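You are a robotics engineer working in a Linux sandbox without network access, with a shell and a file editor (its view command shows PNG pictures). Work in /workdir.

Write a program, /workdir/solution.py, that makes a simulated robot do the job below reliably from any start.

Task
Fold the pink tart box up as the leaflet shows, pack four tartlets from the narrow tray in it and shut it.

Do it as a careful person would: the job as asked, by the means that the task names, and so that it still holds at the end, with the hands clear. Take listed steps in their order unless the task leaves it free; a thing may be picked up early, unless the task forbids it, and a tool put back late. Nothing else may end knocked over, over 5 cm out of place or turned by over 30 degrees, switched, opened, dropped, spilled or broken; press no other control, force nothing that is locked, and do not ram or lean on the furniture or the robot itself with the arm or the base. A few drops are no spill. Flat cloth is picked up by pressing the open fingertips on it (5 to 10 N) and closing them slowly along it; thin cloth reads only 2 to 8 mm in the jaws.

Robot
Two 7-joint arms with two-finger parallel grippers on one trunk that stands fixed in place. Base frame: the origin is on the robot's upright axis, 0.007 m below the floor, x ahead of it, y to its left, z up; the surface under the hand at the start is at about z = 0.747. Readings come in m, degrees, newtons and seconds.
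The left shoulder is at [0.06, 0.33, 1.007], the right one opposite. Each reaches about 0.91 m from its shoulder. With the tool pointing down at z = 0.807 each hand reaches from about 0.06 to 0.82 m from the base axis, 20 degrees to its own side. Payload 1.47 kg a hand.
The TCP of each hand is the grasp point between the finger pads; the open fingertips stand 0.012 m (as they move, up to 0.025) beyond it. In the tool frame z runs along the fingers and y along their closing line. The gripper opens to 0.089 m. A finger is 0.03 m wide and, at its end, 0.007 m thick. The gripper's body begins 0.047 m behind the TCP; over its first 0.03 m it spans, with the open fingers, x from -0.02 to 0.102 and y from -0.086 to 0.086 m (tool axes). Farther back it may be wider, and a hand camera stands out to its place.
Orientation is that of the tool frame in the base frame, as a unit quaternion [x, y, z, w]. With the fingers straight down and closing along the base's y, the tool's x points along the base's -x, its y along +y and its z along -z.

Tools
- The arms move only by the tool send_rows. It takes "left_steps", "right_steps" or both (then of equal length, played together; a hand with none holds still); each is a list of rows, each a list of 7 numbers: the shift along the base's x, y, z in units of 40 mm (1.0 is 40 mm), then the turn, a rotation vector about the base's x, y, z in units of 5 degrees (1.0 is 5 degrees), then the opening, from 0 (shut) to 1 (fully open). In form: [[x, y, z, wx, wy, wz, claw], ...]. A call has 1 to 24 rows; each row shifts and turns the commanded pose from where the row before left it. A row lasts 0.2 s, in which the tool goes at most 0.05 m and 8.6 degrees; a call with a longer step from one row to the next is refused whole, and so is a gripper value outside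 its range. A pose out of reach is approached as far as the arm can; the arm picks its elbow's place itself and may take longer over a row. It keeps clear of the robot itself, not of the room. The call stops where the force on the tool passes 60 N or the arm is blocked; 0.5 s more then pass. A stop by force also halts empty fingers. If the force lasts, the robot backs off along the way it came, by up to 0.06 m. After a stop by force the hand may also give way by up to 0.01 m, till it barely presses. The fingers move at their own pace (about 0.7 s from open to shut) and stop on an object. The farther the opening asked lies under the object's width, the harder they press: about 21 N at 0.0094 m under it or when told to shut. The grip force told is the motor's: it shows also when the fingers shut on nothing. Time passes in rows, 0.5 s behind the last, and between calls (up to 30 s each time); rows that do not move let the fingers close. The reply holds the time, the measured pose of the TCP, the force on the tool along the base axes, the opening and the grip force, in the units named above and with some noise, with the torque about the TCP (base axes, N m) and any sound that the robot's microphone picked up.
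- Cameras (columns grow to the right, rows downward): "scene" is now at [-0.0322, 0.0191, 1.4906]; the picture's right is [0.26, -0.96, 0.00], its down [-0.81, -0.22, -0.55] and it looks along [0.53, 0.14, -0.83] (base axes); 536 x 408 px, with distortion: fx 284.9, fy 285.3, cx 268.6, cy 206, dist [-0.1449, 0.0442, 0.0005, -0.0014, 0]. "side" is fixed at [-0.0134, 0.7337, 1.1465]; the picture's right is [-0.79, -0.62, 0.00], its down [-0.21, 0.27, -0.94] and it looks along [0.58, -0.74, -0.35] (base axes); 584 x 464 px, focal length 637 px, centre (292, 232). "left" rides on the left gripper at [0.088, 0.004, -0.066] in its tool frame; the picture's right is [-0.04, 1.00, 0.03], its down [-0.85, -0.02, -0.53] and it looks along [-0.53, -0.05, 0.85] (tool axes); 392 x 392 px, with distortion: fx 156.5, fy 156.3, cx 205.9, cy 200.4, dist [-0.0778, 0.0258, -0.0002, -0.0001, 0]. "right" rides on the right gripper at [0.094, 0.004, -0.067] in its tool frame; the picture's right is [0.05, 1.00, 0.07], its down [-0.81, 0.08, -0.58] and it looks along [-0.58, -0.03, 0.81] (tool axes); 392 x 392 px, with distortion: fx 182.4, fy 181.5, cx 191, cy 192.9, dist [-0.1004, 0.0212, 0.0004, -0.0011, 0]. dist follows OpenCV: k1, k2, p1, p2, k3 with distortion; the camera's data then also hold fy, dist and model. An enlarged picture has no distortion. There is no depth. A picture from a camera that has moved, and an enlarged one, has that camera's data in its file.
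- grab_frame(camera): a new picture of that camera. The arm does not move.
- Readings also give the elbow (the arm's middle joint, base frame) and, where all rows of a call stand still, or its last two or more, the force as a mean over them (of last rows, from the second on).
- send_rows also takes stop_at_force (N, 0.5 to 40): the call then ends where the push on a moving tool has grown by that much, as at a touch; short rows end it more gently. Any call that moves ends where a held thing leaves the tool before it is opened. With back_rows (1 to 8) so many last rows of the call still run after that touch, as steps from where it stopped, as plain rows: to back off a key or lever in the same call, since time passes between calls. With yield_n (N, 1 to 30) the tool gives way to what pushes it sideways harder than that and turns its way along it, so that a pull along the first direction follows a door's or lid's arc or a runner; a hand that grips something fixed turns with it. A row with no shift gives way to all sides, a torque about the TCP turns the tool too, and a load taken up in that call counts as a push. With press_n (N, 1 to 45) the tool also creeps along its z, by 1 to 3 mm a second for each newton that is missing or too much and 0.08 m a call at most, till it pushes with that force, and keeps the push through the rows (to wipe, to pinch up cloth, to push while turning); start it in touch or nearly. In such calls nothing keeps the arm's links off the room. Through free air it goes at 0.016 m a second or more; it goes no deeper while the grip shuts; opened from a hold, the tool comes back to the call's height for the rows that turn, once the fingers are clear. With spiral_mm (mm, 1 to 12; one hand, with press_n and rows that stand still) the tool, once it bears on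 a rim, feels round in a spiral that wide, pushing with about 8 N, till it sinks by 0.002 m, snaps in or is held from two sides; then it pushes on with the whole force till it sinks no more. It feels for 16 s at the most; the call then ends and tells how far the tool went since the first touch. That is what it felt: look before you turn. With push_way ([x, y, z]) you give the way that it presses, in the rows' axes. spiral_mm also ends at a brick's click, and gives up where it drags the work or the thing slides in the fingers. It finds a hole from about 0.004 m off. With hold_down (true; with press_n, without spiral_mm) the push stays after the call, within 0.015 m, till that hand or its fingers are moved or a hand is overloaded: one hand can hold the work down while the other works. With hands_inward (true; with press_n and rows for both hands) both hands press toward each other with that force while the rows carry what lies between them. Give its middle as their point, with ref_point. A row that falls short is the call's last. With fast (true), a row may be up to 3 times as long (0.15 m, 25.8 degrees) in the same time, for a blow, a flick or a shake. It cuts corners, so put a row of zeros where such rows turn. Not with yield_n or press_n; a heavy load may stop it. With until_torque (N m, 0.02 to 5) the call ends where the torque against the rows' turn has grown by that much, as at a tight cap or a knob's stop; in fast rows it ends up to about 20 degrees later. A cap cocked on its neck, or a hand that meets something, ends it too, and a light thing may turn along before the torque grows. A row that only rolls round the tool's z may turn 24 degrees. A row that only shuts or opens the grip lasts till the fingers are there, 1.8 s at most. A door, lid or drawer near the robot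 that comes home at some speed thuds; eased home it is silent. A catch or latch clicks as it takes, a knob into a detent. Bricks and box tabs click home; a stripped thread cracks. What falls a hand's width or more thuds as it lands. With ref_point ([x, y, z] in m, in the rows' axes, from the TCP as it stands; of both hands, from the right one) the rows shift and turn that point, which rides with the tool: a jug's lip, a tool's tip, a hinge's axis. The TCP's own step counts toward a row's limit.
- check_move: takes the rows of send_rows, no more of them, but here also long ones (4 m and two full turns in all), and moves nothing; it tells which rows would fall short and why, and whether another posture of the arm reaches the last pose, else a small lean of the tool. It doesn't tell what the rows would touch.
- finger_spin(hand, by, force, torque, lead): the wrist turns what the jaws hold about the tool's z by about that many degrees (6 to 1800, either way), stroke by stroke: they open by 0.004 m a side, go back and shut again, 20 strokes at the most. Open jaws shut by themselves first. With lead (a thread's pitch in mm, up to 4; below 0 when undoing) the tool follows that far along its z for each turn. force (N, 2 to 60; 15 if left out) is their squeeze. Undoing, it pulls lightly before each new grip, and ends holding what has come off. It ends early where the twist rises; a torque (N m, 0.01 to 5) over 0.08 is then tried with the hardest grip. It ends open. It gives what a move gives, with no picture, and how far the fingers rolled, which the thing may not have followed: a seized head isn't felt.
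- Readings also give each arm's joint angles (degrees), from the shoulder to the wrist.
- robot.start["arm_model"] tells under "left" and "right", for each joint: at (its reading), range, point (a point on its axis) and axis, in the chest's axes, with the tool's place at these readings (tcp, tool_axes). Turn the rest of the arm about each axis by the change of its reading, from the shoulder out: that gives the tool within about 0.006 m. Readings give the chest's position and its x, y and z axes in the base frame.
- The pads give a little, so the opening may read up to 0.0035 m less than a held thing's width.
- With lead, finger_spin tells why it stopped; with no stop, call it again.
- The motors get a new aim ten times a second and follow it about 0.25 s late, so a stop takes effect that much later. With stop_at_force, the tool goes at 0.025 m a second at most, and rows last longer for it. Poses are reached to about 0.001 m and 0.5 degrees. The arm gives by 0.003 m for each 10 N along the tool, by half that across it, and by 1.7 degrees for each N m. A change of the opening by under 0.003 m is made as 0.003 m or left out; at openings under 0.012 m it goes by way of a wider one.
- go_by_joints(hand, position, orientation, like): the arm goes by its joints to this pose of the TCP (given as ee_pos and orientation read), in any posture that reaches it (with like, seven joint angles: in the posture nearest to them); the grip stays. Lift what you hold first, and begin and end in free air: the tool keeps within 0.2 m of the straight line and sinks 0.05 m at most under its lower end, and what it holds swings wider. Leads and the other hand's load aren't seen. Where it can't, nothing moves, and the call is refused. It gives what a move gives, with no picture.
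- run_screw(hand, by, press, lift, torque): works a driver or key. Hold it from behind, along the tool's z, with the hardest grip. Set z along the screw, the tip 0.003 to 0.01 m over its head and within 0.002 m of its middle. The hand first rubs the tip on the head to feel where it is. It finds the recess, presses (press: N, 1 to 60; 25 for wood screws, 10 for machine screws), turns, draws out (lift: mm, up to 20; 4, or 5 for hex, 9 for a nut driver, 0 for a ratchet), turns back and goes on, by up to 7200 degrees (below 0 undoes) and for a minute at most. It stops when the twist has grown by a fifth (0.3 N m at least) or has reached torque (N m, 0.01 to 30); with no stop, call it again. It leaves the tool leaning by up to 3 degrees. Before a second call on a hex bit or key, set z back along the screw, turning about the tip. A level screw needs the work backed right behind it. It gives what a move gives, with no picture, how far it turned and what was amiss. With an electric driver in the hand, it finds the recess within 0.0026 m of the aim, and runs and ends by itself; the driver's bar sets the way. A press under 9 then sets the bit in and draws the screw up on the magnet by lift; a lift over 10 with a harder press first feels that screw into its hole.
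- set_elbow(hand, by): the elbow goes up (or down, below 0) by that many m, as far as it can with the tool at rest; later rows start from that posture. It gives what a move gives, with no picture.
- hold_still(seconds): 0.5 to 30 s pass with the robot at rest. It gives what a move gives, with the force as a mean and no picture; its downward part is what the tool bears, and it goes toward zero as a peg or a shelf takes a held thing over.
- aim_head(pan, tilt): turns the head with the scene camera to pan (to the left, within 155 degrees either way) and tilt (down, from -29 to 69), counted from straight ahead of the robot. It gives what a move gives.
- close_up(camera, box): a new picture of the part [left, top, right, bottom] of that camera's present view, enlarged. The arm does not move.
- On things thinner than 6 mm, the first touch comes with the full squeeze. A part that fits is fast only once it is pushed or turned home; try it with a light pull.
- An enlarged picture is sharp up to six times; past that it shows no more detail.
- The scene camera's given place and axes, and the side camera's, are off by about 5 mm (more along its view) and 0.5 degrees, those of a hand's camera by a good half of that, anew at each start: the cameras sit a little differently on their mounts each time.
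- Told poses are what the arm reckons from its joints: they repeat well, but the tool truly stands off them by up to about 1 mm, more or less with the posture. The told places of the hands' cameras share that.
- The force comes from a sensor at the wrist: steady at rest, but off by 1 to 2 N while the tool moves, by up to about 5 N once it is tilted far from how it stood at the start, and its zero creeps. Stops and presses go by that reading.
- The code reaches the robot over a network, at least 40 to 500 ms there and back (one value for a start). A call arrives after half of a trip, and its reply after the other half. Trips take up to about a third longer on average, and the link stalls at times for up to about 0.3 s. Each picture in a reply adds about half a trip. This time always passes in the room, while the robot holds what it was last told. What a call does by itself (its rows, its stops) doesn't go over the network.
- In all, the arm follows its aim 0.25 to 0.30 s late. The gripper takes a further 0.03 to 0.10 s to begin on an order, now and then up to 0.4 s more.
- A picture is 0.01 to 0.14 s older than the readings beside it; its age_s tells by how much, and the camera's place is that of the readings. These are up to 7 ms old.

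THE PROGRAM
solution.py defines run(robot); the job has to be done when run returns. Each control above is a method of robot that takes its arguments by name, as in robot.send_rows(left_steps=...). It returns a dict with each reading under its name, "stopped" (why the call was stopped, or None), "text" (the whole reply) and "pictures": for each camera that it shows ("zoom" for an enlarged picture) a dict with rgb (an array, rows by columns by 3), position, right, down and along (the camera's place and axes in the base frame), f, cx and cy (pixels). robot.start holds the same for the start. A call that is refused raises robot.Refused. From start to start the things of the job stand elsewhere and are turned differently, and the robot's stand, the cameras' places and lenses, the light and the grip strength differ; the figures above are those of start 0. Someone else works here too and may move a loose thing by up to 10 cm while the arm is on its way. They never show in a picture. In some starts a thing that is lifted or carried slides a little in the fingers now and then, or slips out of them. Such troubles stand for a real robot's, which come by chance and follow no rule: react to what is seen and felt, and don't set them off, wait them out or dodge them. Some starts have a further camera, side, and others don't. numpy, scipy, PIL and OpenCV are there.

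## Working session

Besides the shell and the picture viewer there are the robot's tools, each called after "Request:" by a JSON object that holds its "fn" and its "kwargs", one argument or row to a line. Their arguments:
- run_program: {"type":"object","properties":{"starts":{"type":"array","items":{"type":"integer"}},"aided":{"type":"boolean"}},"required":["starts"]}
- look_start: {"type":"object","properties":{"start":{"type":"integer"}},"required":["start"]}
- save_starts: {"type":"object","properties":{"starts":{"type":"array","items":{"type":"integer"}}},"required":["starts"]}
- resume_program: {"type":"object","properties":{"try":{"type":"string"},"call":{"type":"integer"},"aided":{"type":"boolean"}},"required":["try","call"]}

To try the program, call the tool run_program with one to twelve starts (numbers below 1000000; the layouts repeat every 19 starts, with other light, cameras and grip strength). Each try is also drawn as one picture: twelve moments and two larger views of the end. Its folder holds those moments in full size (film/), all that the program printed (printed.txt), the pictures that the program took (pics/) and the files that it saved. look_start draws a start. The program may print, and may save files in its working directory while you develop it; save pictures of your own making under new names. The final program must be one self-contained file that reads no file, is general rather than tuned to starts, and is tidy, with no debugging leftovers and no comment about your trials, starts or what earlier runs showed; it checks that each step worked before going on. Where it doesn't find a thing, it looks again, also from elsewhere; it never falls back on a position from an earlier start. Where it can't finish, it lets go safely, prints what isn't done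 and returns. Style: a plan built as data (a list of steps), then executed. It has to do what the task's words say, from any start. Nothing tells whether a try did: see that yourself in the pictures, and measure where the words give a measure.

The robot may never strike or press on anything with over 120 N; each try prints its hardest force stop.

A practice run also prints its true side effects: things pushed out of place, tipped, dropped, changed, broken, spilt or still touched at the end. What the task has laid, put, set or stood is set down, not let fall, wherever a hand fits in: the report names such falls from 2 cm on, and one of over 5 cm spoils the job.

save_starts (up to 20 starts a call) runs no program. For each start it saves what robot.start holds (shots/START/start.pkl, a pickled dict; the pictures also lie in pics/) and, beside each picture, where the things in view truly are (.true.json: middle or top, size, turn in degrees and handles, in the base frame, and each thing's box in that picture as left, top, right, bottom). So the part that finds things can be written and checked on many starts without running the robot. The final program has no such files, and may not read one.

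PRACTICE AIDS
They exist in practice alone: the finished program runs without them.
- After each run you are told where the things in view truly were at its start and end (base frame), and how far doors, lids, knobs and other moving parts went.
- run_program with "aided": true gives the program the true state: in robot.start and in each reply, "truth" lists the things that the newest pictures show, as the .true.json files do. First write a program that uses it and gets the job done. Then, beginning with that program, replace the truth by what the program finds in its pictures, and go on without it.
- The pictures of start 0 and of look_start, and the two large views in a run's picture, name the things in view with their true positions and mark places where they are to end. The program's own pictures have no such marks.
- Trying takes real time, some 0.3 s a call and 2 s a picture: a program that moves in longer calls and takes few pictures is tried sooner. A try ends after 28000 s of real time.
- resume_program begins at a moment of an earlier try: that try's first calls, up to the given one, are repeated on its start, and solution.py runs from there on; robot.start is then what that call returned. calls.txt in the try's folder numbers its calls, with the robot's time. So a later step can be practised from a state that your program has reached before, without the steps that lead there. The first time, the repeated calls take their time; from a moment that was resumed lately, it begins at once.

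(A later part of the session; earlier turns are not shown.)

```bash
cd /workdir && cat src/g_job.py src/h_plan.py
```

```text
# ---------------------------------------------------------------- the job

SLOTS = 35.0 * np.array([(-1, 1, 0), (-1, -1, 0), (1, 1, 0), (1, -1, 0)])


def as_balls(points, radius):
    return np.column_stack([points, np.full(len(points), radius)])


def apart(points, others):
    """How far each point lies from the nearest of the others, seen from above."""
    return np.linalg.norm(points[:, None, :2] - others[None, :, :2], axis=2).min(axis=1, initial=1e3)


class Stroke(namedtuple("Stroke", "job shape arguments flip")):
    """A motion of one hand that is laid out anew, each time, for where the box then is."""

    def __call__(self):
        ways = self.shape(self.job.box, *self.arguments)
        return flipped(ways) if self.flip else ways


def elbow_room(work, help_):
    """How near two arms come when they take turns, the helping one first."""
    helps, works = ([option.balls[part] for part in turns(option.ways)] for option in (help_, work))
    order = [balls for pair in zip(helps, works) for balls in pair]
    return min(gap(moving, resting[-1]).min() for resting, moving in zip(order, order[1:]))


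class Job:
    """Carries out the steps of the plan."""

    def __init__(self, robot):
        self.rig = Rig(robot)
        self.eyes = Eyes(self.rig)
        self.box = Box((450, 0, TABLE), 180)
        self.around = self.tray = self.tartlets = np.zeros((0, 3))
        self.nearest = 0.0      # so near to the robot the table is known to bear the box
        self.touched = ()       # the creases that the present step works on
        self.hold = None        # the stroke by which a hand holds the box
        self.way_out = []       # that hand's way back

    # ------------------------------------------------------------ seeing

    def look(self, unsure=(), learn=False):
        """Update the box from new pictures; tells how far it has moved."""
        before, self.box = self.box, self.eyes.follow(self.box, unsure, learn)
        self.rig.table = self.box.middle[2] - CARD / 2
        self.rig.wall = min(self.rig.wall, RIM.points(self.box)[:, 1].min() - 55)
        self.around = self.around[apart(self.around, self.tartlets) > 35]
        self.rig.things = np.vstack([as_balls(self.around, 4), as_balls(self.tartlets - 15 * UP, 27)])
        self.assume({})
        return self.box.distance(before)

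    def assume(self, angles):
        self.box = self.box.folded(angles)
        self.rig.card = as_balls(self.box.raised_points(), 0)

    def expect(self, angles):
        """Measure creases that should now stand at about these angles."""
        self.assume(angles)
        return self.look(tuple(angles))

    def confirm(self):
        """Look once more before touching: the box may have been moved while the arms were on their way."""
        if self.look() > 20:
            raise Moved("the box has been moved")

    # ------------------------------------------------------------ handling

    def strokes(self, shape, *choices, flips=(False, True)):
        """The strokes of this shape for all choices of its arguments."""
        return [Stroke(self, shape, arguments, flip) for arguments in product(*choices) for flip in flips]

    def pins(self, hand, *spots):
        """The strokes that pin the box at one of the spots and keep clear of its walls."""
        strokes = [stroke for spot in spots
                   for stroke in self.strokes(pin, -hand.side * vec(20, 30, 10, 40), *zip(spot))]
        return [stroke for stroke in strokes if gap(hand_at(stroke()[-2])[:-2], self.rig.card) > 0]

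    def release(self):
        hand = self.rig.holder
        if hand:
            self.rig.park(self.rig.other(hand))
            self.rig.holder = self.hold = None
            hand.go(self.way_out)

    def bring(self, hand, strokes):
        """Bring one hand to the start of one of the strokes, with the other out of the way."""
        self.release()
        options = self.rig.options(hand, strokes)
        self.rig.park(self.rig.other(hand), options[:3])
        stroke = self.rig.reach(hand, options)
        if not stroke:
            raise NoWay(f"the {hand.name} hand finds no free way")
        self.confirm()
        return stroke

    def alone(self, hand, strokes):
        hand.perform(self.bring(hand, strokes)())

    def take_hold(self, hand, option):
        """Do the first turn of a helping stroke, if the hand can get there."""
        self.release()
        self.rig.park(self.rig.other(hand), [option])
        if not self.rig.reach(hand, [option]):
            return False
        self.confirm()
        ways = option.stroke()[turns(option.ways)[0]]
        self.rig.holder, self.hold, self.way_out = hand, option.stroke, ways[-2::-1]
        hand.perform(ways)
        return True

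    def pairs(self, choices):
        """The ways for one hand to hold the box that leave the other room for its work, best first."""
        def cost(pair):
            _, works, help_ = pair
            return help_.cost + min(work.cost + crowding(elbow_room(work, help_)) for work in works)

        pairs = []
        for hand, strokes, helps in choices:
            works = self.rig.options(hand, strokes)[:24]
            if works:
                pairs += product([hand], [works], self.rig.options(self.rig.other(hand), helps)[:40])
        paired(pairs)  #DEV
        return cheapest(pairs, cost)

    def bring_both(self, choices):
        """Let one hand hold the box and bring the other to its work; gives that hand and its stroke."""
        rig = self.rig
        for hand, strokes, helps in choices:
            stroke = rig.holder is rig.other(hand) and self.hold in helps and rig.reach(hand, rig.options(hand, strokes))
            if stroke:
                return hand, stroke
        for hand, works, help_ in self.pairs(choices)[:6]:
            stroke = self.take_hold(rig.other(hand), help_) and rig.reach(hand, works)
            if stroke:
                return hand, stroke
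        raise NoWay("the hands do not both fit at the box")

    def together(self, *choices):
        """One hand works and the other helps, by turns; a choice is (hand, its strokes, helping strokes)."""
        try:
            hand, stroke = self.bring_both(choices)
        except NoWay:
            self.move_box(goal for goal in self.free_places() if self.box.distance(goal) > 15 and self.fits(goal, choices))
            hand, stroke = self.bring_both(choices)
        self.confirm()
        works, helps = ([ways[part] for part in turns(ways)] for ways in (stroke(), self.hold()))
        hand.perform(works[0])
        for help_, work in zip(helps[1:], works[1:]):
            self.rig.holder = self.hold = None
            self.rig.other(hand).perform(help_)
            hand.perform(work)

    def retreat(self):
        """Let go and lift both hands off the work, the one that holds it last."""
        for hand in self.rig.hands:
            hand.laden = False
            if hand is not self.rig.holder and hand.pose[2, 3] < self.rig.table + ABOVE + 10:
                hand.go(let_go(Way(hand.pose, 0), max(30, hand.width + 8)))
        self.release()

    def recover(self):
        """Stand back after a mishap and find out how things are."""
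        self.retreat()
        try:
            self.look(self.touched)
        except Trouble:
            for hand in self.rig.hands:
                self.rig.park(hand)
            self.box = self.eyes.find(self.box)
            self.look(self.touched)

    # ------------------------------------------------------------ the steps

    def survey(self):
        """Find the box and all else on the table, and calibrate the cameras on the flat blank."""
        rig = self.rig

        def hover(asides, *attitudes):
            for hand in rig.hands:
                spots = [shift(380, aside * hand.side, rig.table + 250) for aside in asides]
                strokes = [stay(0, *[spot @ attitude @ DOWN for spot in spots]) for attitude in attitudes]
                if not rig.reach(hand, rig.options(hand, strokes)):
                    raise NoWay(f"the {hand.name} hand cannot look over the table")

        self.box = self.eyes.find(self.box)
        self.look(learn=True)
        hover((140, 215), turn(y=-20) @ turn(z=90))
        self.look(learn=True)
        self.around = self.eyes.scan(self.box)
        self.look(learn=True)
        hover([200], turn(), turn(z=180))
        self.look(learn=True)
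        self.alone(rig.right, self.strokes(pin, *zip((15, 0, 0, OPEN, 0, 6))))
        self.box = self.eyes.touched(self.box, place(rig.right.pose, (0, 0, tip(OPEN)))[2] - PAD * sin(15))
        rig.right.go([moved(rig.right.way, 120 * UP)])
        self.look(learn=True)
        self.nearest = min(RIM.points(self.box)[:, 0].min() + 130, 505)
        return self.find_tray()

    def find_tray(self):
        """Of all that is round and yellow, the tartlets are the four that lie together."""
        self.rig.park(self.rig.left)
        seen = self.eyes.tartlets()
        if len(seen) < 4:
            self.rig.park(self.rig.right)
            return False
        self.tray = self.tartlets = seen[np.argsort(apart(seen, np.median(seen, axis=0)[None]))[:4]]
        self.look()
        return True

    def free_places(self, apron=0.0):
        """Places that the box can be slid to; first those with room all round and in easy reach.

        The apron is the further room that is wanted before the front wall.
        """
        tray = [np.linspace(a, a + 1.08 * (b - a), 8) for a, b in product(self.tray, repeat=2)]
        low = np.vstack([as_balls(self.around[self.around[:, 2] < self.rig.table + 50], 0),
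                         as_balls(np.reshape(tray, (-1, 3)), 52)])
        low[:, 2] = 0

        def room(box):
            points = np.vstack([RIM.points(box)[::3], place(box.frame(), (0, -HALF_Y - apron, 0))])
            return gap(as_balls(points * (1, 1, 0), 0), low)

        def cost(box):
            (x, y, _), askew = box.middle, (box.yaw - 2) % 360 - 180
            return (3 * max(0, 45 - room(box)) + 2 * max(0, self.nearest - x) + 0.5 * abs(x - 485)
                    + 0.4 * abs(y + 30) + 3 * abs(askew) + 0.05 * box.distance(here))

        here, given = self.box, []
        turned = (182 - here.yaw + 180) % 360 - 180
        moves = [vec(x, y, 0, turned + yaw) for x, y, yaw
                 in product(range(-120, 181, 15), range(-100, 281, 20), (-16, -8, -4, 0, 4, 8, 16))]
        least = min(8, room(here) - 2)
        for move in sorted(moves, key=lambda move: cost(here.changed(move))):
            goal = here.changed(move)
            if (len(given) < 40 and all(goal.distance(other) > 22 for other in given)
                    and all(room(here.changed(part * move)) > least for part in np.linspace(0.1, 1, 7))):
                given.append(goal)
                yield goal

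    def fits(self, goal, choices):
        """Whether the hands would have room for their work if the box lay at the goal."""
        here, self.box = self.box, goal
        pairs = self.pairs(choices)
        self.box = here
        return bool(pairs)

    def move_box(self, goals):
        """Tow the box to the first of the goals that a hand can take it to; tells whether it is there."""
        sides = [side for side in ("near side", "far side") if self.box.angle[side] > 60]
        for goal in goals:
            if self.box.distance(goal) <= 15:
                return True
            strokes = self.strokes(tow, (0, -20, 20, 40), sides, [goal])
            for hand in self.rig.hands[::-1]:
                if self.rig.options(hand, strokes):
                    self.alone(hand, strokes)
                    self.box = goal
                    return self.look() < 25
        return False

    def make_room(self, apron=0.0):
        return self.move_box(self.free_places(apron))

    def peel(self, panel, *choices):
        """Lift a flat panel off the table; a choice is (hand, place along the edge, leans, pins)."""
        for force in (8, 9, 10):
            if self.box.angle[panel] >= 8:
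                return
            if force == 9 and "near" in panel:
                # The panel may hang over the table's edge.
                self.alone(self.rig.right, self.strokes(drag, [(22, 0, 0)], (-10, -20, 10)))
                self.look()
            try:
                self.together(*[(hand, self.strokes(peel, [panel], [along], leans, [force]), pins)
                                for hand, along, leans, pins in choices])
                self.expect({panel: 22})
            except Slipped as slip:
                print(f"peel the {panel}: {slip}")
                self.recover()
        if self.box.angle[panel] < 8:
            raise Trouble(f"the {panel} stays flat")

    def fold(self, panel, peak, wait, aside, *choices):
        """Peel a panel in line with the pinning hand, then bend it over a little aside from that."""
        self.peel(panel, *choices)
        self.together(*[(hand, self.strokes(fold_up, [panel], [along], [aside], leans, [peak], [wait]), pins)
                        for hand, along, leans, pins in choices])

    def side(self, panel):
        out = 1 if "near" in panel else -1
        self.fold(panel, 157, 1.5 * SET, 40, *[
            (hand, 0, [-out * hand.side], self.pins(self.rig.other(hand), (-56 * out, 0, OPEN, 90 * out * hand.side)))
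            for hand in self.rig.hands])
        self.assume({ear: -12 for ear in PANELS if PANELS[ear].parent == panel})
        self.expect({panel: 87})
        return self.box.angle[panel] > 75

    def ear(self, panel):
        left, right = self.rig.hands
        hand, pins = (right, self.pins(left, (0, -60))) if "back" in panel else (left, self.pins(right, (0, 35)))
        self.together((hand, self.strokes(swing_ear, [panel], [150], (0, 14, 26), (0, 90, 45, -45)), pins))
        # An ear that jams takes the box along.
        return self.expect({panel: 85}) < 15 and self.box.angle[panel] > 60

    def front_wall(self):
        hand, pins = self.rig.left, self.pins(self.rig.right, (0, 35))
        course = [(88, 100, SET), (8, 118, SET), (42, 102, 0)]
        self.peel("inner wall", (hand, 0, (1, -1), pins))
        self.together((hand, self.strokes(raise_wall, ["front wall"], [WALL], [56.5], (1, -1), [course]), pins))
        self.expect({"front wall": 45, "wall top": 25, "inner wall": 25})
        return self.box.angle["front wall"] > 20

    def inner_wall(self):
        self.rig.heard.clear()
        self.together((self.rig.left, self.strokes(roll_over), self.strokes(seat_tabs, (20, 28), (-25, -45))))
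        if "click" not in self.rig.heard:
            raise Trouble("the tabs did not click")
        self.assume({"front wall": 90, "wall top": 88, "inner wall": 92, "near side": 89, "far side": 89,
                     "near front ear": 90, "far front ear": 90})
        self.look()
        return True

    def lift_lid(self, course):
        self.together((self.rig.right, self.strokes(raise_wall, ["back wall"], [WALL + LID], [48], (-1, 1), [course]),
                       self.pins(self.rig.left, (0, -30))))

    def back_wall(self):
        """Crease the back wall, and lay the lid down again so that the table backs it for the wings."""
        self.peel("flap", (self.rig.right, 0, (-1, 1), self.pins(self.rig.left, (0, -30))))
        self.lift_lid([(92, 100, 0.5), (0, 75, SET / 2)])
        self.expect({"back wall": 0, "flap": 38})
        return self.box.angle["flap"] > 20

    def wing(self, panel):
        out = 1 if "near" in panel else -1
        self.assume({"back wall": 0})
        pins = self.pins(self.rig.left, *[(-x * out, 205, 56) for x in (34, 22, 12)])
        self.fold(panel, 165, SET / 2, 26, (self.rig.right, 88 * out, [out], pins))
        self.expect({panel: 94})
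        return self.box.angle[panel] > 80

    def flap(self):
        self.lift_lid([(0, 116, SET), (92, 118, SET), (35, 100, 0)])
        self.expect({"back wall": 31, "lid": 0, "flap": 63})
        return self.box.angle["back wall"] > 15 and self.box.angle["flap"] > 48

    def blocked(self):
        """For each tartlet, which of the slots in the box it blocks."""
        return np.linalg.norm(self.tartlets[:, None, :2] - place(self.box.frame(), SLOTS)[:, :2], axis=2) < 58

    def grips(self, tartlet, slot):
        """The strokes that take the tartlet with room for the fingers, the roomiest first."""
        others = self.tartlets[apart(self.tartlets, tartlet[None]) > 1]
        things = np.vstack([as_balls(self.around, 0), as_balls(others, 27), self.rig.card])

        def room(stroke):
            return gap(hand_at(stroke()[2])[-4:], things)

        strokes = self.strokes(carry, [tartlet], [slot], range(0, 180, 20), (0, -12, -24))
        return sorted((s for s in strokes if room(s) > 0), key=lambda s: crowding(room(s)) - s.arguments[-1] / 12)

    def sight(self, hand, spot):
        """The tartlet that the hand's camera shows at this spot."""
        seen = self.eyes.tartlets(hand)
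        log("tartlet", spot[:2], apart(spot[None], seen))  #DEV
        if apart(spot[None], seen)[0] > 12:
            raise Moved("the tartlet is not where it should be")
        return seen[np.argmin(apart(seen, spot[None]))]

    def pack(self, count):
        hand = self.rig.left
        self.release()
        self.rig.park(self.rig.right)
        self.rig.park(hand)
        seen = self.eyes.tartlets()
        self.tartlets = seen[apart(seen, np.vstack(np.linspace(self.tray, self.box.middle, 5))) < 140]
        self.look()
        blocked = self.blocked()
        packed = blocked.sum(axis=1) == 1
        if packed.sum() >= count:
            return True
        if packed.all():
            raise Trouble("no further tartlet is to be seen")
        tartlet = self.tartlets[np.argmax(~packed * (self.tartlets[:, 0] + 1000 * blocked.any(axis=1)))]
        slot = SLOTS[np.argmin(blocked[packed].any(axis=0))]
        stroke = self.bring(hand, self.grips(tartlet, slot))
        for stage in (1, 2):
            tartlet = self.sight(hand, tartlet)
            ways = stroke._replace(arguments=(tartlet, *stroke.arguments[1:]))()
            hand.go([ways[stage]])
        width = hand.grip_gently()
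        hand.laden = True
        hand.go([way._replace(width=width) for way in ways[3:-2]])
        hand.laden = False
        hand.go([ways[-2]._replace(width=width)])
        log("held", width, hand.width, hand.reading("finger_force"))  #DEV
        hand.go([way._replace(width=60) for way in (ways[-2], *ways[-2:])])
        self.sight(hand, place(self.box.frame(), slot))
        return packed.sum() + 1 >= count

    def shut(self):
        self.together((self.rig.right, self.strokes(lead_lid, (25, 12)), self.strokes(tuck_flap, flips=[False])))
        self.assume({"near back ear": 90, "far back ear": 90})
        self.expect({"back wall": 89, "lid": 91, "flap": 88})
        wall, lid, flap = (self.box.angle[panel] for panel in BACK)
        return wall > 83 and wall + lid > 176 and flap > 70




# ---------------------------------------------------------------- the plan

# What a step is for, what does it, with which arguments, and which creases it changes.
Step = namedtuple("Step", "name act arguments creases", defaults=((), ()))

EARS = ("near back ear", "far back ear", "near front ear", "far front ear")
FRONT = ("front wall", "wall top", "inner wall")
BACK = ("back wall", "lid", "flap")

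PLAN = [
    Step("find the blank and the tartlets", Job.survey),
    Step("raise the near side", Job.side, ["near side"], ["near side"]),
    Step("make room round the blank", Job.make_room),
    Step("raise the far side", Job.side, ["far side"], ["far side"]),
    *[Step(f"turn in the {ear}", Job.ear, [ear], [ear]) for ear in EARS],
    Step("raise the front wall", Job.front_wall, creases=FRONT),
    Step("lock the inner wall over the ears", Job.inner_wall, creases=FRONT),
    Step("make room round the lid", Job.make_room),
    Step("raise the back wall and the lid", Job.back_wall, creases=BACK),
    *[Step(f"fold the {wing}", Job.wing, [wing], [wing]) for wing in ("near wing", "far wing")],
    Step("fold the flap and stand the lid up", Job.flap, creases=BACK),
    Step("make room before the box", Job.make_room, [55]),
    *[Step(f"pack tartlet {count}", Job.pack, [count]) for count in (1, 2, 3, 4)],
    Step("shut the lid", Job.shut, creases=BACK),
]
TRIES = 5


def do_step(job, step):
    """Do a step until its own check says that it has worked."""
    job.touched, upset = step.creases, False
    for _ in range(TRIES):
        try:
            if upset:
                job.recover()
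            if step.act(job, *step.arguments):
                return True
            upset = False
            print(f"{step.name}: not yet as it should be")
        except (Trouble, job.rig.robot.Refused) as trouble:
            upset = True
            print(f"{step.name}: {trouble}")
    return False


def run(robot):
    job, remaining = Job(robot), list(PLAN)
    while remaining and do_step(job, remaining[0]):
        remaining.pop(0)
    try:
        job.retreat()
        for hand in job.rig.hands:
            job.rig.park(hand)
    except (Trouble, robot.Refused) as trouble:
        print(f"stand clear: {trouble}")
    print("Not done: " + "; ".join(step.name for step in remaining) if remaining else "The box is packed and shut.")
```

```bash
cd /workdir && cat src/e1_view.py src/e2_eyes.py
```

```text
# ---------------------------------------------------------------- pictures

def sample(image, pixels, outside=np.nan):
    """The picture's values at a table of (column, row) places."""
    return cv2.remap(image, pixels.astype(np.float32), None, cv2.INTER_LINEAR, borderValue=(outside,) * 3)


class View:
    """A picture, the camera that took it, and the balls round the arms that may hide things."""

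    def __init__(self, picture, camera, balls):
        self.rgb, self.camera, self.balls = picture["rgb"], camera, balls
        self.told = shift(*1000 * np.array(picture["position"]))
        axes = np.column_stack([picture[axis] for axis in ("right", "down", "along")])
        self.told[:3, :3] = Rotation.from_matrix(axes).as_matrix()
        self.pose = self.told
        self.focal = vec(picture["f"], picture.get("fy", picture["f"]))
        self.centre = vec(picture["cx"], picture["cy"]) - 0.5
        self.size = vec(*self.rgb.shape[1::-1])
        self.distortion = vec(*picture.get("dist", np.zeros(5)))
        red, green, blue = cv2.split(cv2.GaussianBlur(self.rgb.astype(np.float32), (0, 0), 0.7))
        pink = (red - green) / (red + green + 25)
        # Card in the shade looks much pinker than lit card, which must not count as an edge.
        self.pink = np.clip(pink - np.median(pink[pink < np.percentile(pink, 10) + 0.09]), -0.05, 0.17)
        self.vote = np.clip(self.pink / 0.07 - 1, -1, 1)
        self.yellow = (np.minimum(red, green) - blue) / (green + blue + 25)

    def correct(self, error):
        """Allow for the shift and turn by which the camera sits off its told place."""
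        self.pose = self.told @ shift(*error[:3]) @ turn(*error[3:])
        return self

    def project(self, points):
        local = (points - self.pose[:3, 3]) @ self.pose[:3, :3]
        x, y = np.moveaxis(np.clip(local[..., :2] / np.maximum(local[..., 2:], 1), -20, 20), -1, 0)
        k1, k2, p1, p2, k3 = self.distortion
        square = np.minimum(x * x + y * y, 4)
        radial = 1 + square * (k1 + square * (k2 + square * k3)) + 2 * (p1 * y + p2 * x)
        return self.centre + self.focal * np.stack([x * radial + p2 * square, y * radial + p1 * square], -1)

    def rays(self, pixels):
        matrix = np.array([[self.focal[0], 0, self.centre[0]], [0, self.focal[1], self.centre[1]], [0, 0, 1]])
        flat = cv2.undistortPoints(np.reshape(pixels, (-1, 1, 2)).astype(float), matrix, self.distortion)[:, 0]
        return unit(np.column_stack([flat, np.ones(len(flat))]) @ self.pose[:3, :3].T)

    def scale(self, points):
        """Pixels per mm at these points."""
        return self.focal[0] / np.maximum((points - self.pose[:3, 3]) @ self.pose[:3, 2], 1)

    def sees(self, points):
        """Which points lie in the picture with no arm in front of them."""
        pixels, rays = self.project(points), points - self.pose[:3, 3]
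        seen = ((pixels > 3) & (pixels < self.size - 4)).all(axis=-1)
        distance = np.linalg.norm(rays, axis=-1)
        for centre, radius in zip(self.balls[:, :3] - self.pose[:3, 3], self.balls[:, 3]):
            tangent = centre @ centre - (radius + 3) ** 2
            if tangent > 0:
                seen &= (rays @ centre < np.sqrt(tangent) * distance) | (distance ** 2 < tangent)
        return seen

    def silhouette(self, box):
        mask = np.zeros(self.rgb.shape[:2], np.uint8)
        pixels = np.round(16 * self.project(RIM.points(box))).astype(np.int32)
        for panel in range(len(PANELS)):
            cv2.fillPoly(mask, [pixels[RIM.panel == panel]], 1, shift=4)
        return mask.astype(np.float32)


class Rim:
    """Points along the edges of all panels, each with the direction of its edge."""

    def __init__(self):
        rows = [(index, *(a + part * (b - a)), *unit(b - a))
                for index, (_, _, corners) in enumerate(PANELS.values())
                for a, b in zip(corners, np.roll(corners, -1, axis=0))
                for part in np.linspace(0, 1, int(np.linalg.norm(b - a) / 8) + 1, endpoint=False)]
        panel, self.at, self.along = np.split(np.array(rows), [1, 4], axis=1)
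        self.panel = panel[:, 0].astype(int)

    def points(self, box, offset=0.0):
        frames = box.frames()[self.panel]
        return np.einsum("nij,nj->ni", frames[:, :3, :3], self.at + offset) + frames[:, :3, 3]


RIM = Rim()
CELL = 3.0      # mm per cell of a map of the table


def table_map(height, cell=CELL):
    """A grid of points over all that the robot can reach."""
    x, y = np.mgrid[50:1000:cell, -850:850:cell]
    return np.stack([x, y, np.full_like(x, height)], -1)


def search_box(view, box, yaws):
    """Slide the box's outline over the table to where it best covers what is pink."""
    grid = table_map(box.middle[2])
    pixels, seen = view.project(grid), view.sees(grid)
    votes = sample(view.vote, pixels, 0) * seen
    found = []
    for yaw in yaws:
        turned = box.changed(vec(0, 0, 0, yaw - box.yaw))
        shape = sample(view.silhouette(turned), pixels, 0)
        left, top, wide, high = cv2.boundingRect((shape > 0.5).astype(np.uint8))
        if wide:
            scores = cv2.matchTemplate(votes, shape[top:top + high, left:left + wide], cv2.TM_CCORR)
            _, score, _, (column, row) = cv2.minMaxLoc(scores)
            found.append((score, shape.sum(), turned.changed(CELL * vec(row - top, column - left, 0, 0))))
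    score, area, best = max(found, key=lambda entry: entry[0], default=(0, 1, None))
    return best if score > 0.3 * area else None


def search_angles(views, box, panels):
    """Fold these panels to where the box best covers what is pink; in doubt they stay as they are."""
    votes = []
    for view in views if panels else ():
        pixels = np.moveaxis(np.indices(view.pink.shape)[::-1, ::2, ::2], 0, -1)
        seen = view.sees(view.pose[:3, 3] + 2000 * view.rays(pixels)).reshape(pixels.shape[:2])
        weight = np.linalg.norm(box.outline(panels[0]).mean(axis=0) - view.pose[:3, 3]) / view.focal[0] * 2
        votes.append(view.vote[::2, ::2] * seen * weight ** 2)

    def score(guess):
        covered = sum((vote * view.silhouette(guess)[::2, ::2]).sum() for view, vote in zip(views, votes))
        return covered - 6 * sum(abs(guess.angle[panel] - box.angle[panel]) for panel in panels)

    best = box
    for panel in 2 * tuple(panels):
        best = max([best] + [best.folded({panel: angle}) for angle in range(0, 121, 8)], key=score)
    return best


def find_edges(view, box, reach):
    """Where pink ends near the box's outline: which points of the rim, on which face, and where."""
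    frames = box.frames()
    facing = np.sign(((view.pose[:3, 3] - frames[:, :3, 3]) * frames[:, :3, 2]).sum(axis=1))
    face = np.outer(facing[RIM.panel], UP * CARD / 2)
    points = RIM.points(box, face)
    pixels, scale = view.project(points), view.scale(points)
    normal = unit(view.project(RIM.points(box, face + RIM.along)) - pixels + 1e-9)[:, ::-1] * (1, -1)
    steps = np.linspace(-1, 1, 41) * (reach * scale + 2.5)[:, None]
    silhouette = view.silhouette(box)
    inside = sample(silhouette, pixels[:, None] + steps[..., None] * normal[:, None], 0.5)
    outward = inside[:, :14].mean(axis=1) - inside[:, -14:].mean(axis=1)
    normal *= np.where(outward < 0, -1, 1)[:, None]
    lines = pixels[:, None] + steps[..., None] * normal[:, None]
    fall = np.nan_to_num(sample(view.pink, lines - 1.5 * normal[:, None])
                         - sample(view.pink, lines + 1.5 * normal[:, None]))
    peak = fall.argmax(axis=1)[:, None]
    height = np.take_along_axis(fall, peak, 1)
    weight = np.maximum(fall - height / 2, 1e-9) * (np.abs(steps - np.take_along_axis(steps, peak, 1)) < 3)
    found = pixels + normal * np.average(steps, axis=1, weights=weight)[:, None]
    beside = sample(silhouette, (pixels + normal * (1 + scale[:, None]))[None], 1)[0]
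    outline = (np.abs(outward) > 0.9) & (beside < 0.5) & view.sees(points)
    use = outline & (height[:, 0] > 0.04)
    return use, face, found[use], normal[use] / np.hypot(0.5, 0.6 * scale[use, None]), outline.sum()


def fit_box(views, box, errors, information):
    """Adjust the box, and with it the cameras, until its outline lies on the edges in the pictures.

    The unknowns are the changes of the box and then of the cameras, as far as the information
    matrix of what was known before goes. Also gives the share of the outline that fits.
    """
    def state(change):
        mounts = np.pad(change[4 + len(CREASES):], (0, errors.size))[:errors.size]
        return box.changed(change), errors + mounts.reshape(errors.shape)

    def misses(change, edges):
        box, errors = state(change)
        return np.concatenate([
            ((view.correct(errors[view.camera]).project(RIM.points(box, face)[use]) - found) * normal).sum(axis=1)
            for view, (use, face, found, normal, _) in zip(views, edges)])

    change = np.zeros(len(information))
    for reach in (20, 14, 9, 6, 4, 3, 3):
        now, mounts = state(change)
        edges = [find_edges(view.correct(mounts[view.camera]), now, reach) for view in views]
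        miss = misses(change, edges)
        slopes = np.column_stack([(misses(change + step, edges) - miss) / 0.01
                                  for step in 0.01 * np.eye(len(change))])
        step = np.zeros(len(change))
        for _ in range(4):
            weighted = slopes.T / (1 + ((miss + slopes @ step) / (reach / 2)) ** 2) / 4
            gained = information + weighted @ slopes
            step = -np.linalg.solve(gained, weighted @ miss + information @ change)
        change += step
    share = (np.abs(misses(change, edges)) < 3).sum() / max(sum(edge[-1] for edge in edges), 30)
    return *state(change), gained, share


def triangulate(views):
    """Points in space, from corners that are followed through three pictures of one moving camera."""
    greys = [cv2.cvtColor(view.rgb, cv2.COLOR_RGB2GRAY) for view in views]
    greys = [cv2.convertScaleAbs(grey, alpha=110 / grey.mean()) for grey in greys]
    corners = cv2.goodFeaturesToTrack(greys[1], 1200, 0.01, 4)
    if corners is None:
        return np.zeros((0, 3))
    ray, good, depths = views[1].rays(corners), True, []
    for grey, view in zip(greys[::2], views[::2]):
        there, tracked, _ = cv2.calcOpticalFlowPyrLK(greys[1], grey, corners, None, winSize=(11, 11))
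        back, _, _ = cv2.calcOpticalFlowPyrLK(grey, greys[1], there, None, winSize=(11, 11))
        other, base = view.rays(there), (view.pose - views[1].pose)[:3, 3]
        crossing = np.cross(ray, other)
        depths.append((np.cross(base, other) * crossing).sum(axis=1) / ((crossing ** 2).sum(axis=1) + 1e-12))
        skew = view.focal[0] * np.abs((unit(np.cross(base, ray)) * other).sum(axis=1))
        good = good & (tracked[:, 0] > 0) & (np.linalg.norm(back - corners, axis=2)[:, 0] < 0.4) & (skew < 0.7)
    depth = np.mean(depths, axis=0)
    points = views[1].pose[:3, 3] + depth[:, None] * ray
    return points[good & (np.ptp(depths, axis=0) < 0.04 * depth) & (depth < 900) & views[1].sees(points)]


def fill_boards(points, table):
    """The leaflets' boards show corners only where they are printed: fill them in down to the table."""
    chance, filled = np.random.default_rng(0), [points]
    points = points[points[:, 2] > table + 35]
    while len(points) >= 15:
        a, b, c = points[chance.integers(len(points), size=(3, 400))]
        normals = unit(np.cross(b - a, c - a) + 1e-9)
        close = np.abs(normals @ points.T - (normals * a).sum(axis=1)[:, None]) < 8
        close &= np.abs(normals[:, 2:]) < 0.55
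        on = close[close.sum(axis=1).argmax()]
        if on.sum() < 15:
            break
        board, points = points[on], points[~on]
        normal = np.linalg.svd(board - board.mean(axis=0))[2][2]
        board = board - np.outer((board - board.mean(axis=0)) @ normal, normal)
        level = unit(np.cross(UP, normal))
        slope = np.cross(normal, level)
        # Print comes in tall columns; stray points and small things do not.
        column = np.abs(np.subtract.outer(board @ level, board @ level)) < 15
        board = board[(column.sum(axis=1) > 2) & (column & (board[:, 2] > table + 70)).any(axis=1)]
        for side, height in product((-14, 0, 14), np.arange(table, board[:, 2].max(initial=0) + 70, 35)):
            filled.append(board + side * level + np.outer(height - board[:, 2], slope / slope[2]))
    points = np.vstack(filled)
    return points[np.unique(np.round(points / 20), axis=0, return_index=True)[1]]


def find_tartlets(view, table):
    """The middles of the round yellow tops that are of a tartlet's size."""
    grid = table_map(table + 22, CELL / 2)
    pixels, seen = view.project(grid), view.sees(grid)
    yellow = sample(view.yellow, pixels, 0)
    mask = ((yellow > np.median(yellow[seen]) + 0.22) & seen).astype(np.uint8)
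    mask = cv2.morphologyEx(mask, cv2.MORPH_CLOSE, np.ones((5, 5)))
    inner = cv2.distanceTransform(mask, cv2.DIST_L2, 5) * CELL / 2
    count, cores = cv2.connectedComponents((inner > 15).astype(np.uint8))
    found = []
    for core in (cores == label for label in range(1, count)):
        middle, radius = grid[core].mean(axis=0), inner[core].max()
        if 17 < radius < 29 and np.linalg.norm(grid[core] - middle, axis=1).max() < radius - 7:
            found.append(middle)
    return np.reshape(found, (-1, 3))


class Eyes:
    """Finds things with the head's and the hands' cameras, and learns how these sit on their mounts."""

    CAMERAS = ("scene", "left", "right")

    def __init__(self, rig):
        self.rig = rig
        self.errors = np.zeros((3, 6))
        # The covariance of the table's height and the cameras' errors.
        self.doubt = np.diag(vec(10, 5, 5, 8, 0.5, 0.5, 0.5, *[3, 3, 4, 0.3, 0.3, 0.3] * 2) ** 2)
        self.wide = None

    def view(self, camera, box=None):
        robot, index = self.rig.robot, self.CAMERAS.index(camera)
        picture = (robot.close_up(camera=camera, box=box)["pictures"]["zoom"] if box
                   else robot.grab_frame(camera=camera)["pictures"][camera])
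        return View(picture, index, np.vstack([hand.balls for hand in self.rig.hands])).correct(self.errors[index])

    def aim(self, pan, tilt=55.0):
        self.rig.call("aim_head", pan=float(pan), tilt=tilt)
        self.wide = self.view("scene")

    def close_up(self, points, margin):
        """The head camera's enlarged picture of these points."""
        pixels, spare = self.wide.project(points), margin * self.wide.scale(points).mean()
        corners = np.clip([pixels.min(axis=0) - spare, pixels.max(axis=0) + spare], 0, self.wide.size)
        return self.view("scene", corners.astype(int).ravel().tolist() if np.ptp(corners, axis=0).min() > 30 else None)

    def find(self, box):
        """Turn the head until it has the box in view."""
        for pan in (0, -40, 40):
            self.aim(pan)
            found = search_box(self.wide, box, range(0, 360, 4))
            if found:
                self.aim(heading(found.middle) / 2)
                return found
        raise Trouble("the box is nowhere to be seen")

    def follow(self, box, unsure=(), learn=False):
        """The box as new pictures show it; only the unsure creases may have other angles."""
        views = [self.close_up(RIM.points(box), 70), self.view("left"), self.view("right")]
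        spread = vec(50, 50, 0.01, 20, *[8 if panel in unsure else 0.01 for panel in CREASES])
        information = np.diag(np.pad(spread ** -2, (0, self.errors.size * learn)))
        kept = np.ix_(*[np.r_[2, len(spread):len(information)]] * 2)
        if learn:
            information[kept] = np.linalg.inv(self.doubt)
        guesses, elsewhere = [box], search_box(views[0], box, box.yaw + np.arange(-40, 41, 4))
        if elsewhere and box.distance(elsewhere) > 10:
            guesses.append(elsewhere)
        fits = [fit_box(views, search_angles(views, guess, unsure), self.errors, information) for guess in guesses]
        box, errors, information, share = max(fits, key=lambda fit: fit[-1])
        record(self, views, guesses[0], box, unsure, share)  #DEV
        if share < 0.45:
            raise Trouble("the box does not look as it should")
        if learn:
            self.errors, self.doubt = errors, np.linalg.inv(information)[kept]
        return box

    def touched(self, box, height):
        """Take in the height at which a finger felt the base."""
        gain = self.doubt[0] / (self.doubt[0, 0] + 0.1)
        change = gain * (height - CARD / 2 - box.middle[2])
        self.errors += change[1:].reshape(self.errors.shape)
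        self.doubt -= np.outer(gain, self.doubt[0])
        return box.changed(vec(0, 0, change[0], 0))

    def scan(self, box):
        """Points on whatever else stands on the table, from each hand's camera as it moves sideways."""
        points = []
        for hand in self.rig.hands:
            views = [self.view(hand.name)]
            for _ in range(3):
                hand.go([moved(hand.way, (0, 25 * hand.side, 0))])
                self.rig.call("hold_still", seconds=0.5)
                views.append(self.view(hand.name))
            points += [triangulate(views[:3]), triangulate(views[1:])]
        points, table = np.vstack(points), box.middle[2]
        off_card = np.linalg.norm(points[:, None, :2] - RIM.points(box)[:, :2], axis=2).min(axis=1) > 12
        return fill_boards(points[off_card & (points[:, 2] > table + 18)], table)

    def tartlets(self, hand=None):
        """The tartlets that a hand's camera shows, or else the head's."""
        if hand:
            return find_tartlets(self.view(hand.name), self.rig.table)
        area = np.array(list(product((250, 850), (-400, 450), [self.rig.table])))
        return find_tartlets(self.close_up(area, 0), self.rig.table)
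```

```bash
cd /workdir && cat build.py sum.sh all.sh; ls dev runs | tail -80; cat dev/glue.py 2>/dev/null | head -150
```

```text
"""build.py first last [run[:start]] [extra files]  -> solution.py for dev"""
import sys,glob,base64,pickle,os
first,last=int(sys.argv[1]),int(sys.argv[2])
rest=sys.argv[3:]
res=None
if first>0:
    res=[]
    for e in rest.pop(0).split(','):
        if ':' in e: r,e=e.split(':')
        d=glob.glob(f'runs/{int(r):03d}_*start{e}')[0]; b=open(f'{d}/s{first-1:02d}.pkl','rb').read(); res.append(base64.b64encode(__import__('zlib').compress(b)).decode())
        print('resume',d[5:],pickle.loads(b)['n'])
src=''.join(open(f).read() for f in sorted(glob.glob('src/*.py')))
src+=open('dev/glue.py').read()
for f in rest: src+=open(f).read()
src+=f'\nFIRST,LAST,RESUME={first},{last},{res!r}\n'+os.environ.get('X','')+'\n'
open('solution.py','w').write(src)
compile(src,'solution.py','exec')
N=${1:-$(ls -d runs/* | tail -1 | cut -c6-8)}
for r in $(ls -dv runs/${N}_start*); do echo "#### ${r#runs/}: $(grep -o '== .*' $r/log.txt | tail -1 | sed -E 's/  +/ /g' | cut -c1-100)"; grep -oE '(TROUBLE|REFUSED|Error).*' $r/log.txt | cut -c1-150 | uniq -c | cut -c6-; done
N=${1:-$(ls -d runs/* | tail -1 | cut -c6-8)}
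for r in $(ls -dv runs/${N}_start${S:-*}); do echo "#### $r"; grep -vE "${G:-^pairs|^grip|STOP.*left the tool}" $r/log.txt | sed -E 's/  +/ /g; s/\[ /[/g; s/ \]/]/g; s/(^==.*\] [0-9.]+) .*/\1/' | cut -c1-${W:-170} | tail -${T:-80}; done
040_start0
041_start0
042_start0
043_start0
044_start0
045_start0
046_start0
047_start12
047_start13
047_start14
047_start7
048_start12
048_start8
049_start12
050_start12
051_start12
052_start12
053_start12
054_start12
055_start12
056_start12
057_start12
058_start12
059_start12
060_start12
061_start12
062_start12
063_start12
064_start12
065_start12
066_start12
067_start12
068_start12
069_start12
070_start12
071_start12
072_start12
073_start12
074_start12
075_start12
076_start12
077_start12
078_start12
079_start0
079_start1
079_start13
079_start3
079_start6
079_start7
080_start0
081_start20
081_start21
081_start22
081_start25
081_start26
081_start28
081_start32
081_start33
082_start21
083_start21
084_start20
085_start20
086_start20
087_start20
088_start20
089_start21
090_start25
090_start26
090_start32
090_start4
091_start23
091_start24
091_start27
091_start29
091_start30
091_start34
091_start35
091_start36
091_start37
091_start41
import builtins, pickle, base64, time, traceback
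from PIL import Image
np.set_printoptions(precision=1, suppress=True, linewidth=200)
def log(*a):
    with open('log.txt', 'a') as f: builtins.print(*a, file=f)
def true_name(n):
    n = n[14:].replace('right', 'near').replace('left', 'far').replace('lid wing', 'wing').replace('lid flap', 'flap')
    return n or 'base'
def true_box(things, box):
    ts = {true_name(t['name']): t for t in things if t['name'].startswith('pink tart box') and true_name(t['name']) in PANELS}
    for n, t in ts.items():
        if 'now' in t: box.angle[n] = t['now']
    if 'base' in ts:
        box.middle, box.yaw = 1000 * np.array(ts['base']['centre']), ts['base']['yaw'] % 360
        box.tilt = ts['base']['tilt']
    z = Box((0, 0, 0), 0); z.angle = box.angle
    a = np.array([place(z.frame(n), (PANELS[n].outline.max(0) + PANELS[n].outline.min(0)) / 2) for n in ts if 'wing' not in n and n not in ('lid', 'flap')])
    b = np.array([ts[n]['centre'] for n in ts if 'wing' not in n and n not in ('lid', 'flap')]) * 1000
    if len(a) > 3:
        ca, cb = [(p - p.mean(0))[:, :2] @ [1, 1j] for p in (a, b)]
        box.yaw = np.degrees(np.angle(np.vdot(ca, cb))) % 360
        box.middle = (b - place(turn(z=box.yaw), a)).mean(0)
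    return box
def short(box):
    return f"{box.middle.round(1)} {box.yaw:.1f} " + ' '.join(''.join(w[0] for w in k.split()) + f'={v:.0f}' for k, v in box.angle.items() if abs(v) > 0.5)
class Spy:
    def __init__(s, r, n): s.r = r; s.n = n; s.start = r.start; s.Refused = r.Refused; s.t = 0; s.peak = 0; s.seen = []
    def __getattr__(s, k):
        def f(**kw):
            s.n += 1
            try: r = getattr(s.r, k)(**kw)
            except s.r.Refused as e:
                log('  REFUSED', k, e); raise
            t0, s.t = s.t, r.get('t', s.t)
            if k in ('close_up', 'grab_frame'): s.seen = s.seen[-2:] + [r.get('truth', [])]
            for m in re.findall(r'[^\n]{0,50}(?:click|thud|sound|crack|snap|short|reach)[^\n]{0,60}', r.get('text', '')): log('  !', s.n, m)
            if r.get('stopped'): log('\n  STOP', r['stopped'])
            if 'left_ft_force' in r:
                with open('calls_log.txt', 'a') as fl:
                    builtins.print(s.n, k, len(kw.get('left_steps', kw.get('right_steps', []))), 'L' if 'left_steps' in kw or kw.get('hand') == 'left' else 'R', f'{s.t - t0:.1f}', *[x for h in ('left', 'right') for x in ((1000 * np.array(r[h + '_ee_pos'])).round(1), np.array(r[h + '_ft_force']), round(1000 * r[h + '_gripper_width'], 1))], file=fl)
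            return r
        return f
def snap(job, name, cam='side', at=(0, 60, 40), rad=260):
    if cam not in START_CAM:
        Image.fromarray(job.eyes.close_up(place(job.box.frame(), [at]), rad).rgb).save(name + '.png'); return dict(truth=job.rig.robot.seen[-1])
    c = START_CAM[cam]; p = place(job.box.frame(), at) / 1000 - c['position']; z = p @ c['along']
    u, v, k = c['cx'] + c['f'] * (p @ c['right']) / z, c['cy'] + c['f'] * (p @ c['down']) / z, rad / 1000 / z * c['f']; H, W = c['shape']
    r = job.rig.robot.close_up(camera=cam, box=[int(max(0, u - k)), int(max(0, v - k * H / W)), int(min(W, u + k)), int(min(H, v + k * H / W))])
    Image.fromarray(r['pictures']['zoom']['rgb']).save(name + '.png')
    return r
TRACE, TRACING, SHOTS = [], [], []
_go, _perform = Hand.go, Hand.perform
def traced_go(self, ways):
    if not (TRACING and getattr(self, 'busy', 0)): return _go(self, ways)
    job = TRACING[0]
    for w in ways:
        _go(self, [w]); b = true_box(self.rig.reply['truth'], job.box.folded({})); fr = job.box.frame()
        log('  ', self.rig.robot.n, self.name[0], place(np.linalg.inv(fr) @ self.pose, (0, 0, tip(self.width))).round(), f'w{self.width:.0f}', (fr[:3, :3].T @ (self.force - self.tare)).round(1), short(b))
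        if SHOTS: snap(job, f'a{self.rig.robot.n:04d}', *SHOTS)
def traced_perform(self, ways):
    self.busy = len(ways) > 3
    try: return _perform(self, ways)
    finally: self.busy = 0
Hand.go, Hand.perform = traced_go, traced_perform
def hsnap(job, name, hand, at, rad):
    c = job.rig.robot.grab_frame(camera=hand)['pictures'][hand]; p = place(job.box.frame(), at) / 1000 - c['position']; z = p @ c['along']
    x, y = (p @ c['right']) / z, (p @ c['down']) / z; q = 1 + c['dist'][0] * (x * x + y * y)
    u, v, k = c['cx'] + c['f'] * x * q, c['cy'] + c['f'] * y * q, rad / 1000 / z * c['f']; H, W = c['rgb'].shape[:2]
    r = job.rig.robot.close_up(camera=hand, box=[int(max(0, u - k)), int(max(0, v - k)), int(min(W, u + k)), int(min(H, v + k))])
    Image.fromarray(r['pictures']['zoom']['rgb']).save(name + '.png')
def say(job, h, tag=''):
    b = true_box(job.rig.reply['truth'], job.box.folded({})); fr = job.box.frame()
    log(tag, job.rig.robot.n, place(np.linalg.inv(fr) @ h.pose, (0, 0, tip(h.width))).round(1), f'w{h.width:.1f} g{h.reading("finger_force"):.0f}', (fr[:3, :3].T @ (h.force - h.tare)).round(1), short(b))
def like(h, w): return w if w.pose[:3, 0] @ h.way.pose[:3, 0] > 0 else flipped([w])[0]
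STEP, TRUE = [0], [None]
def thin(v): return {k: x for k, x in v.__dict__.items() if k not in ('pink', 'yellow', 'vote')}
def thick(d):
    v = View(dict(rgb=d['rgb'], position=(0, 0, 0), right=(1, 0, 0), down=(0, 1, 0), along=(0, 0, 1), f=1, cx=0, cy=0), 0, None); v.__dict__.update(d); return v
def record(eyes, views, guess, box, unsure, share):
    spy = eyes.rig.robot; things = sum(spy.seen, []); tb = true_box(things, box.folded({})) if things else box
    pk = lambda b: (b.middle.copy(), b.yaw, dict(b.angle))
    pickle.dump(dict(views=[thin(v) for v in views], guess=pk(guess), box=pk(box), true=pk(tb), unsure=unsure, step=STEP[0], things=things, errors=eyes.errors), open(f'look{spy.n:04d}.pkl', 'wb'))
    e = np.r_[box.middle - tb.middle, (box.yaw - tb.yaw + 180) % 360 - 180]
    off = ' '.join(''.join(w[0] for w in k.split()) + f'={v:.0f}/{tb.angle[k]:.0f}' for k, v in box.angle.items() if (abs(v - tb.angle[k]) > 7 and 'ear' not in k and k not in FRONT) or k in unsure)
    if unsure or (STEP[0] and np.abs(e).max() > 2.5) or share < 0.62: log(f'  look {spy.n} {share:.2f}', e, off)
    if CHEAT: box.angle.update({k: tb.angle[k] for k in unsure})
CHEAT = False
def loaded(h, way):
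    job = JOB[0]; b = true_box(h.rig.reply.get('truth', []), job.box.folded({})); f = h.force - h.tare
    with open('log.txt', 'a') as fl: fl.write(f"({np.hypot(*f[:2]):.1f},{f[2]:.1f})" + '/'.join(f'{b.angle[k]:.1f}' for k in job.touched) + ' ')
JOB = []
def named(o): return o.stroke.shape.__name__ + '(' + ','.join(f'{a:.0f}' for a in o.stroke.arguments if np.isscalar(a) and not isinstance(a, str)) + ')' + 'f' * o.stroke.flip
def paired(pairs):
    P = [(w.cost + p.cost + crowding(elbow_room(w, p)), h, w, p) for h, ws, p in pairs for w in ws[:8]]
    if P: c, h, w, p = min(P, key=lambda q: q[0]); log(f'\npairs {c:.1f}', h.name, named(w), named(p), p.joints.round(), w.joints.round(), 'gap', elbow_room(w, p).round())
def print(*a): log('TROUBLE', *a)
def state(job):
    rig = job.rig
    return dict(box=(job.box.middle, job.box.yaw, job.box.angle), job={k: v for k, v in job.__dict__.items() if k not in ('rig', 'eyes', 'box', 'hold', 'way_out')},
                held=rig.holder and (rig.holder.name, job.hold and (job.hold.shape.__name__, *job.hold[2:]), [tuple(w[:3]) for w in job.way_out]), eyes={k: v for k, v in job.eyes.__dict__.items() if k not in ('rig', 'wide')}, wide=thin(job.eyes.wide),
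                rig={k: rig.__dict__[k] for k in ('table', 'things', 'card', 'wall')}, ways=[tuple(h.way[:2]) for h in (rig.left, rig.right)], model=MODEL, cam=START_CAM, reply={k: v for k, v in rig.reply.items() if k not in ('pictures', 'truth')}, n=rig.robot.n)
def run(robot):
    global MODEL, START_CAM
    st = RESUME and min((pickle.loads(__import__('zlib').decompress(base64.b64decode(r))) for r in RESUME), key=lambda s: sum(np.abs(np.array(s['reply'][k]) - robot.start[k]).sum() for k in ('left_ee_pos', 'right_ee_pos')))
    MODEL = st['model'] if st else robot.start['arm_model']; robot.start['arm_model'] = MODEL
    START_CAM = st['cam'] if st else {k: {**{a: b for a, b in c.items() if a != 'rgb'}, 'shape': c['rgb'].shape[:2]} for k, c in robot.start['pictures'].items()}
    spy = Spy(robot, st['n'] if st else 0)
    if st:
        spy.start = spy.hold_still(seconds=0.5); spy.start['arm_model'] = MODEL
    job = Job(spy); rig = job.rig; JOB.append(job)
    if st:
        job.box = Box(*st['box'][:2]); job.box.angle = st['box'][2]; job.__dict__.update(st['job']); job.eyes.__dict__.update(st['eyes']); rig.__dict__.update(st['rig']); job.eyes.wide = thick(st['wide'])
        if 'tray' not in st['job']: job.tray = job.tartlets = job.tartlets[:4]
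        rig.left.way, rig.right.way = [Way(*w) for w in st['ways']]
        if st['held']: H = st['held']; rig.holder, job.hold, job.way_out = getattr(rig, H[0]), H[1] and H[1][0] in globals() and Stroke(job, globals()[H[1][0]], *H[1][1:]), [Way(*w) for w in H[2]]
    t0 = time.time()
    try:
        for i, step in list(enumerate(PLAN))[FIRST:LAST + 1]:
            TRACING[:] = [job] if i in TRACE else []
            STEP[0] = i; name = step.name; ok = do_step(job, step); TRACING.clear()
            snap(job, f'a{i:02d}')
            log(f'== {i} {name} {ok} t={spy.t:.0f} real={time.time() - t0:.0f} call={spy.n}', short(job.box))
            pickle.dump(state(job), open(f's{i:02d}.pkl', 'wb'))
            if not ok: break
        if 'extra' in globals(): extra(job)
    except Exception as e:
        log("" if isinstance(e, Trouble) else traceback.format_exc()[-700:]); snap(job, 'a99')
```

```bash
cd /workdir && ls runs/091_start37 runs/091_start37/pics | head -30; cat runs/091_start37/log.txt | head; cat mont.py; cat ed.py
```

```text
runs/091_start37:
a00.png
calls.txt
calls_log.txt
film
film.png
log.txt
look0009.pkl
look0021.pkl
look0030.pkl
look0039.pkl
pics
printed.txt
s00.pkl
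solution.py

runs/091_start37/pics:
000_left.json
000_left.png
000_right.json
000_right.png
000_scene.json
000_scene.png
000_side.json
000_side.png
002_scene.json
002_scene.png
004_scene.json
004_scene.png
006_scene.json
TROUBLE find the blank and the tartlets: the box is nowhere to be seen
  look 9 0.06 [-11.  128.3   7.  -16.1] 
TROUBLE find the blank and the tartlets: the box is nowhere to be seen
  look 21 0.06 [  7.7 131.9   7.  -16.6] 
TROUBLE find the blank and the tartlets: the box is nowhere to be seen
  look 30 0.07 [  8.  132.    7.  -16.6] 
TROUBLE find the blank and the tartlets: the box is nowhere to be seen
  look 39 0.06 [  6.9 132.    7.  -16.9] 
TROUBLE find the blank and the tartlets: the box is nowhere to be seen
== 0 find the blank and the tartlets False t=46 real=52 call=46 [450.   0. 747.] 180.0 
import sys
from PIL import Image, ImageDraw
def mont(files,out,cols=3,h=None):
    ims=[Image.open(f).convert('RGB') for f in files]
    if h: ims=[i.resize((int(i.width*h/i.height),h),Image.LANCZOS) for i in ims]
    W=max(i.width for i in ims);H=max(i.height for i in ims)
    im=Image.new('RGB',(W*min(cols,len(ims)),H*((len(ims)+cols-1)//cols)))
    for k,i in enumerate(ims):
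        ImageDraw.Draw(i).text((3,3),files[k].split('/')[-1][:-4],fill='yellow')
        im.paste(i,(W*(k%cols),H*(k//cols)))
    im.save(out); print(im.size)
if __name__=='__main__':
    mont(sys.argv[4:],sys.argv[1],int(sys.argv[2]),int(sys.argv[3]))
def sub(f,*pairs):
    f=f if '/' in f else __import__('glob').glob(f'/workdir/src/{f}*')[0]
    s=open(f).read()
    for a,b in zip(pairs[::2],pairs[1::2]):
        assert s.count(a)==1,(f,s.count(a),a)
        s=s.replace(a,b)
    open(f,'w').write(s)
def fn(f,start,end,new):
    f=f if '/' in f else __import__('glob').glob(f'/workdir/src/{f}*')[0]
    s=open(f).read(); i=s.index(start); j=s.index(end,i+1) if end else len(s)
    open(f,'w').write(s[:i]+new+s[j:])
```

```bash
cd /workdir && python3 mont.py v/m.png 2 408 runs/091_start37/pics/002_scene.png runs/091_start37/pics/004_scene.png runs/091_start37/pics/000_right.png runs/091_start37/pics/000_left.png
```

```text
(1072, 816)
```

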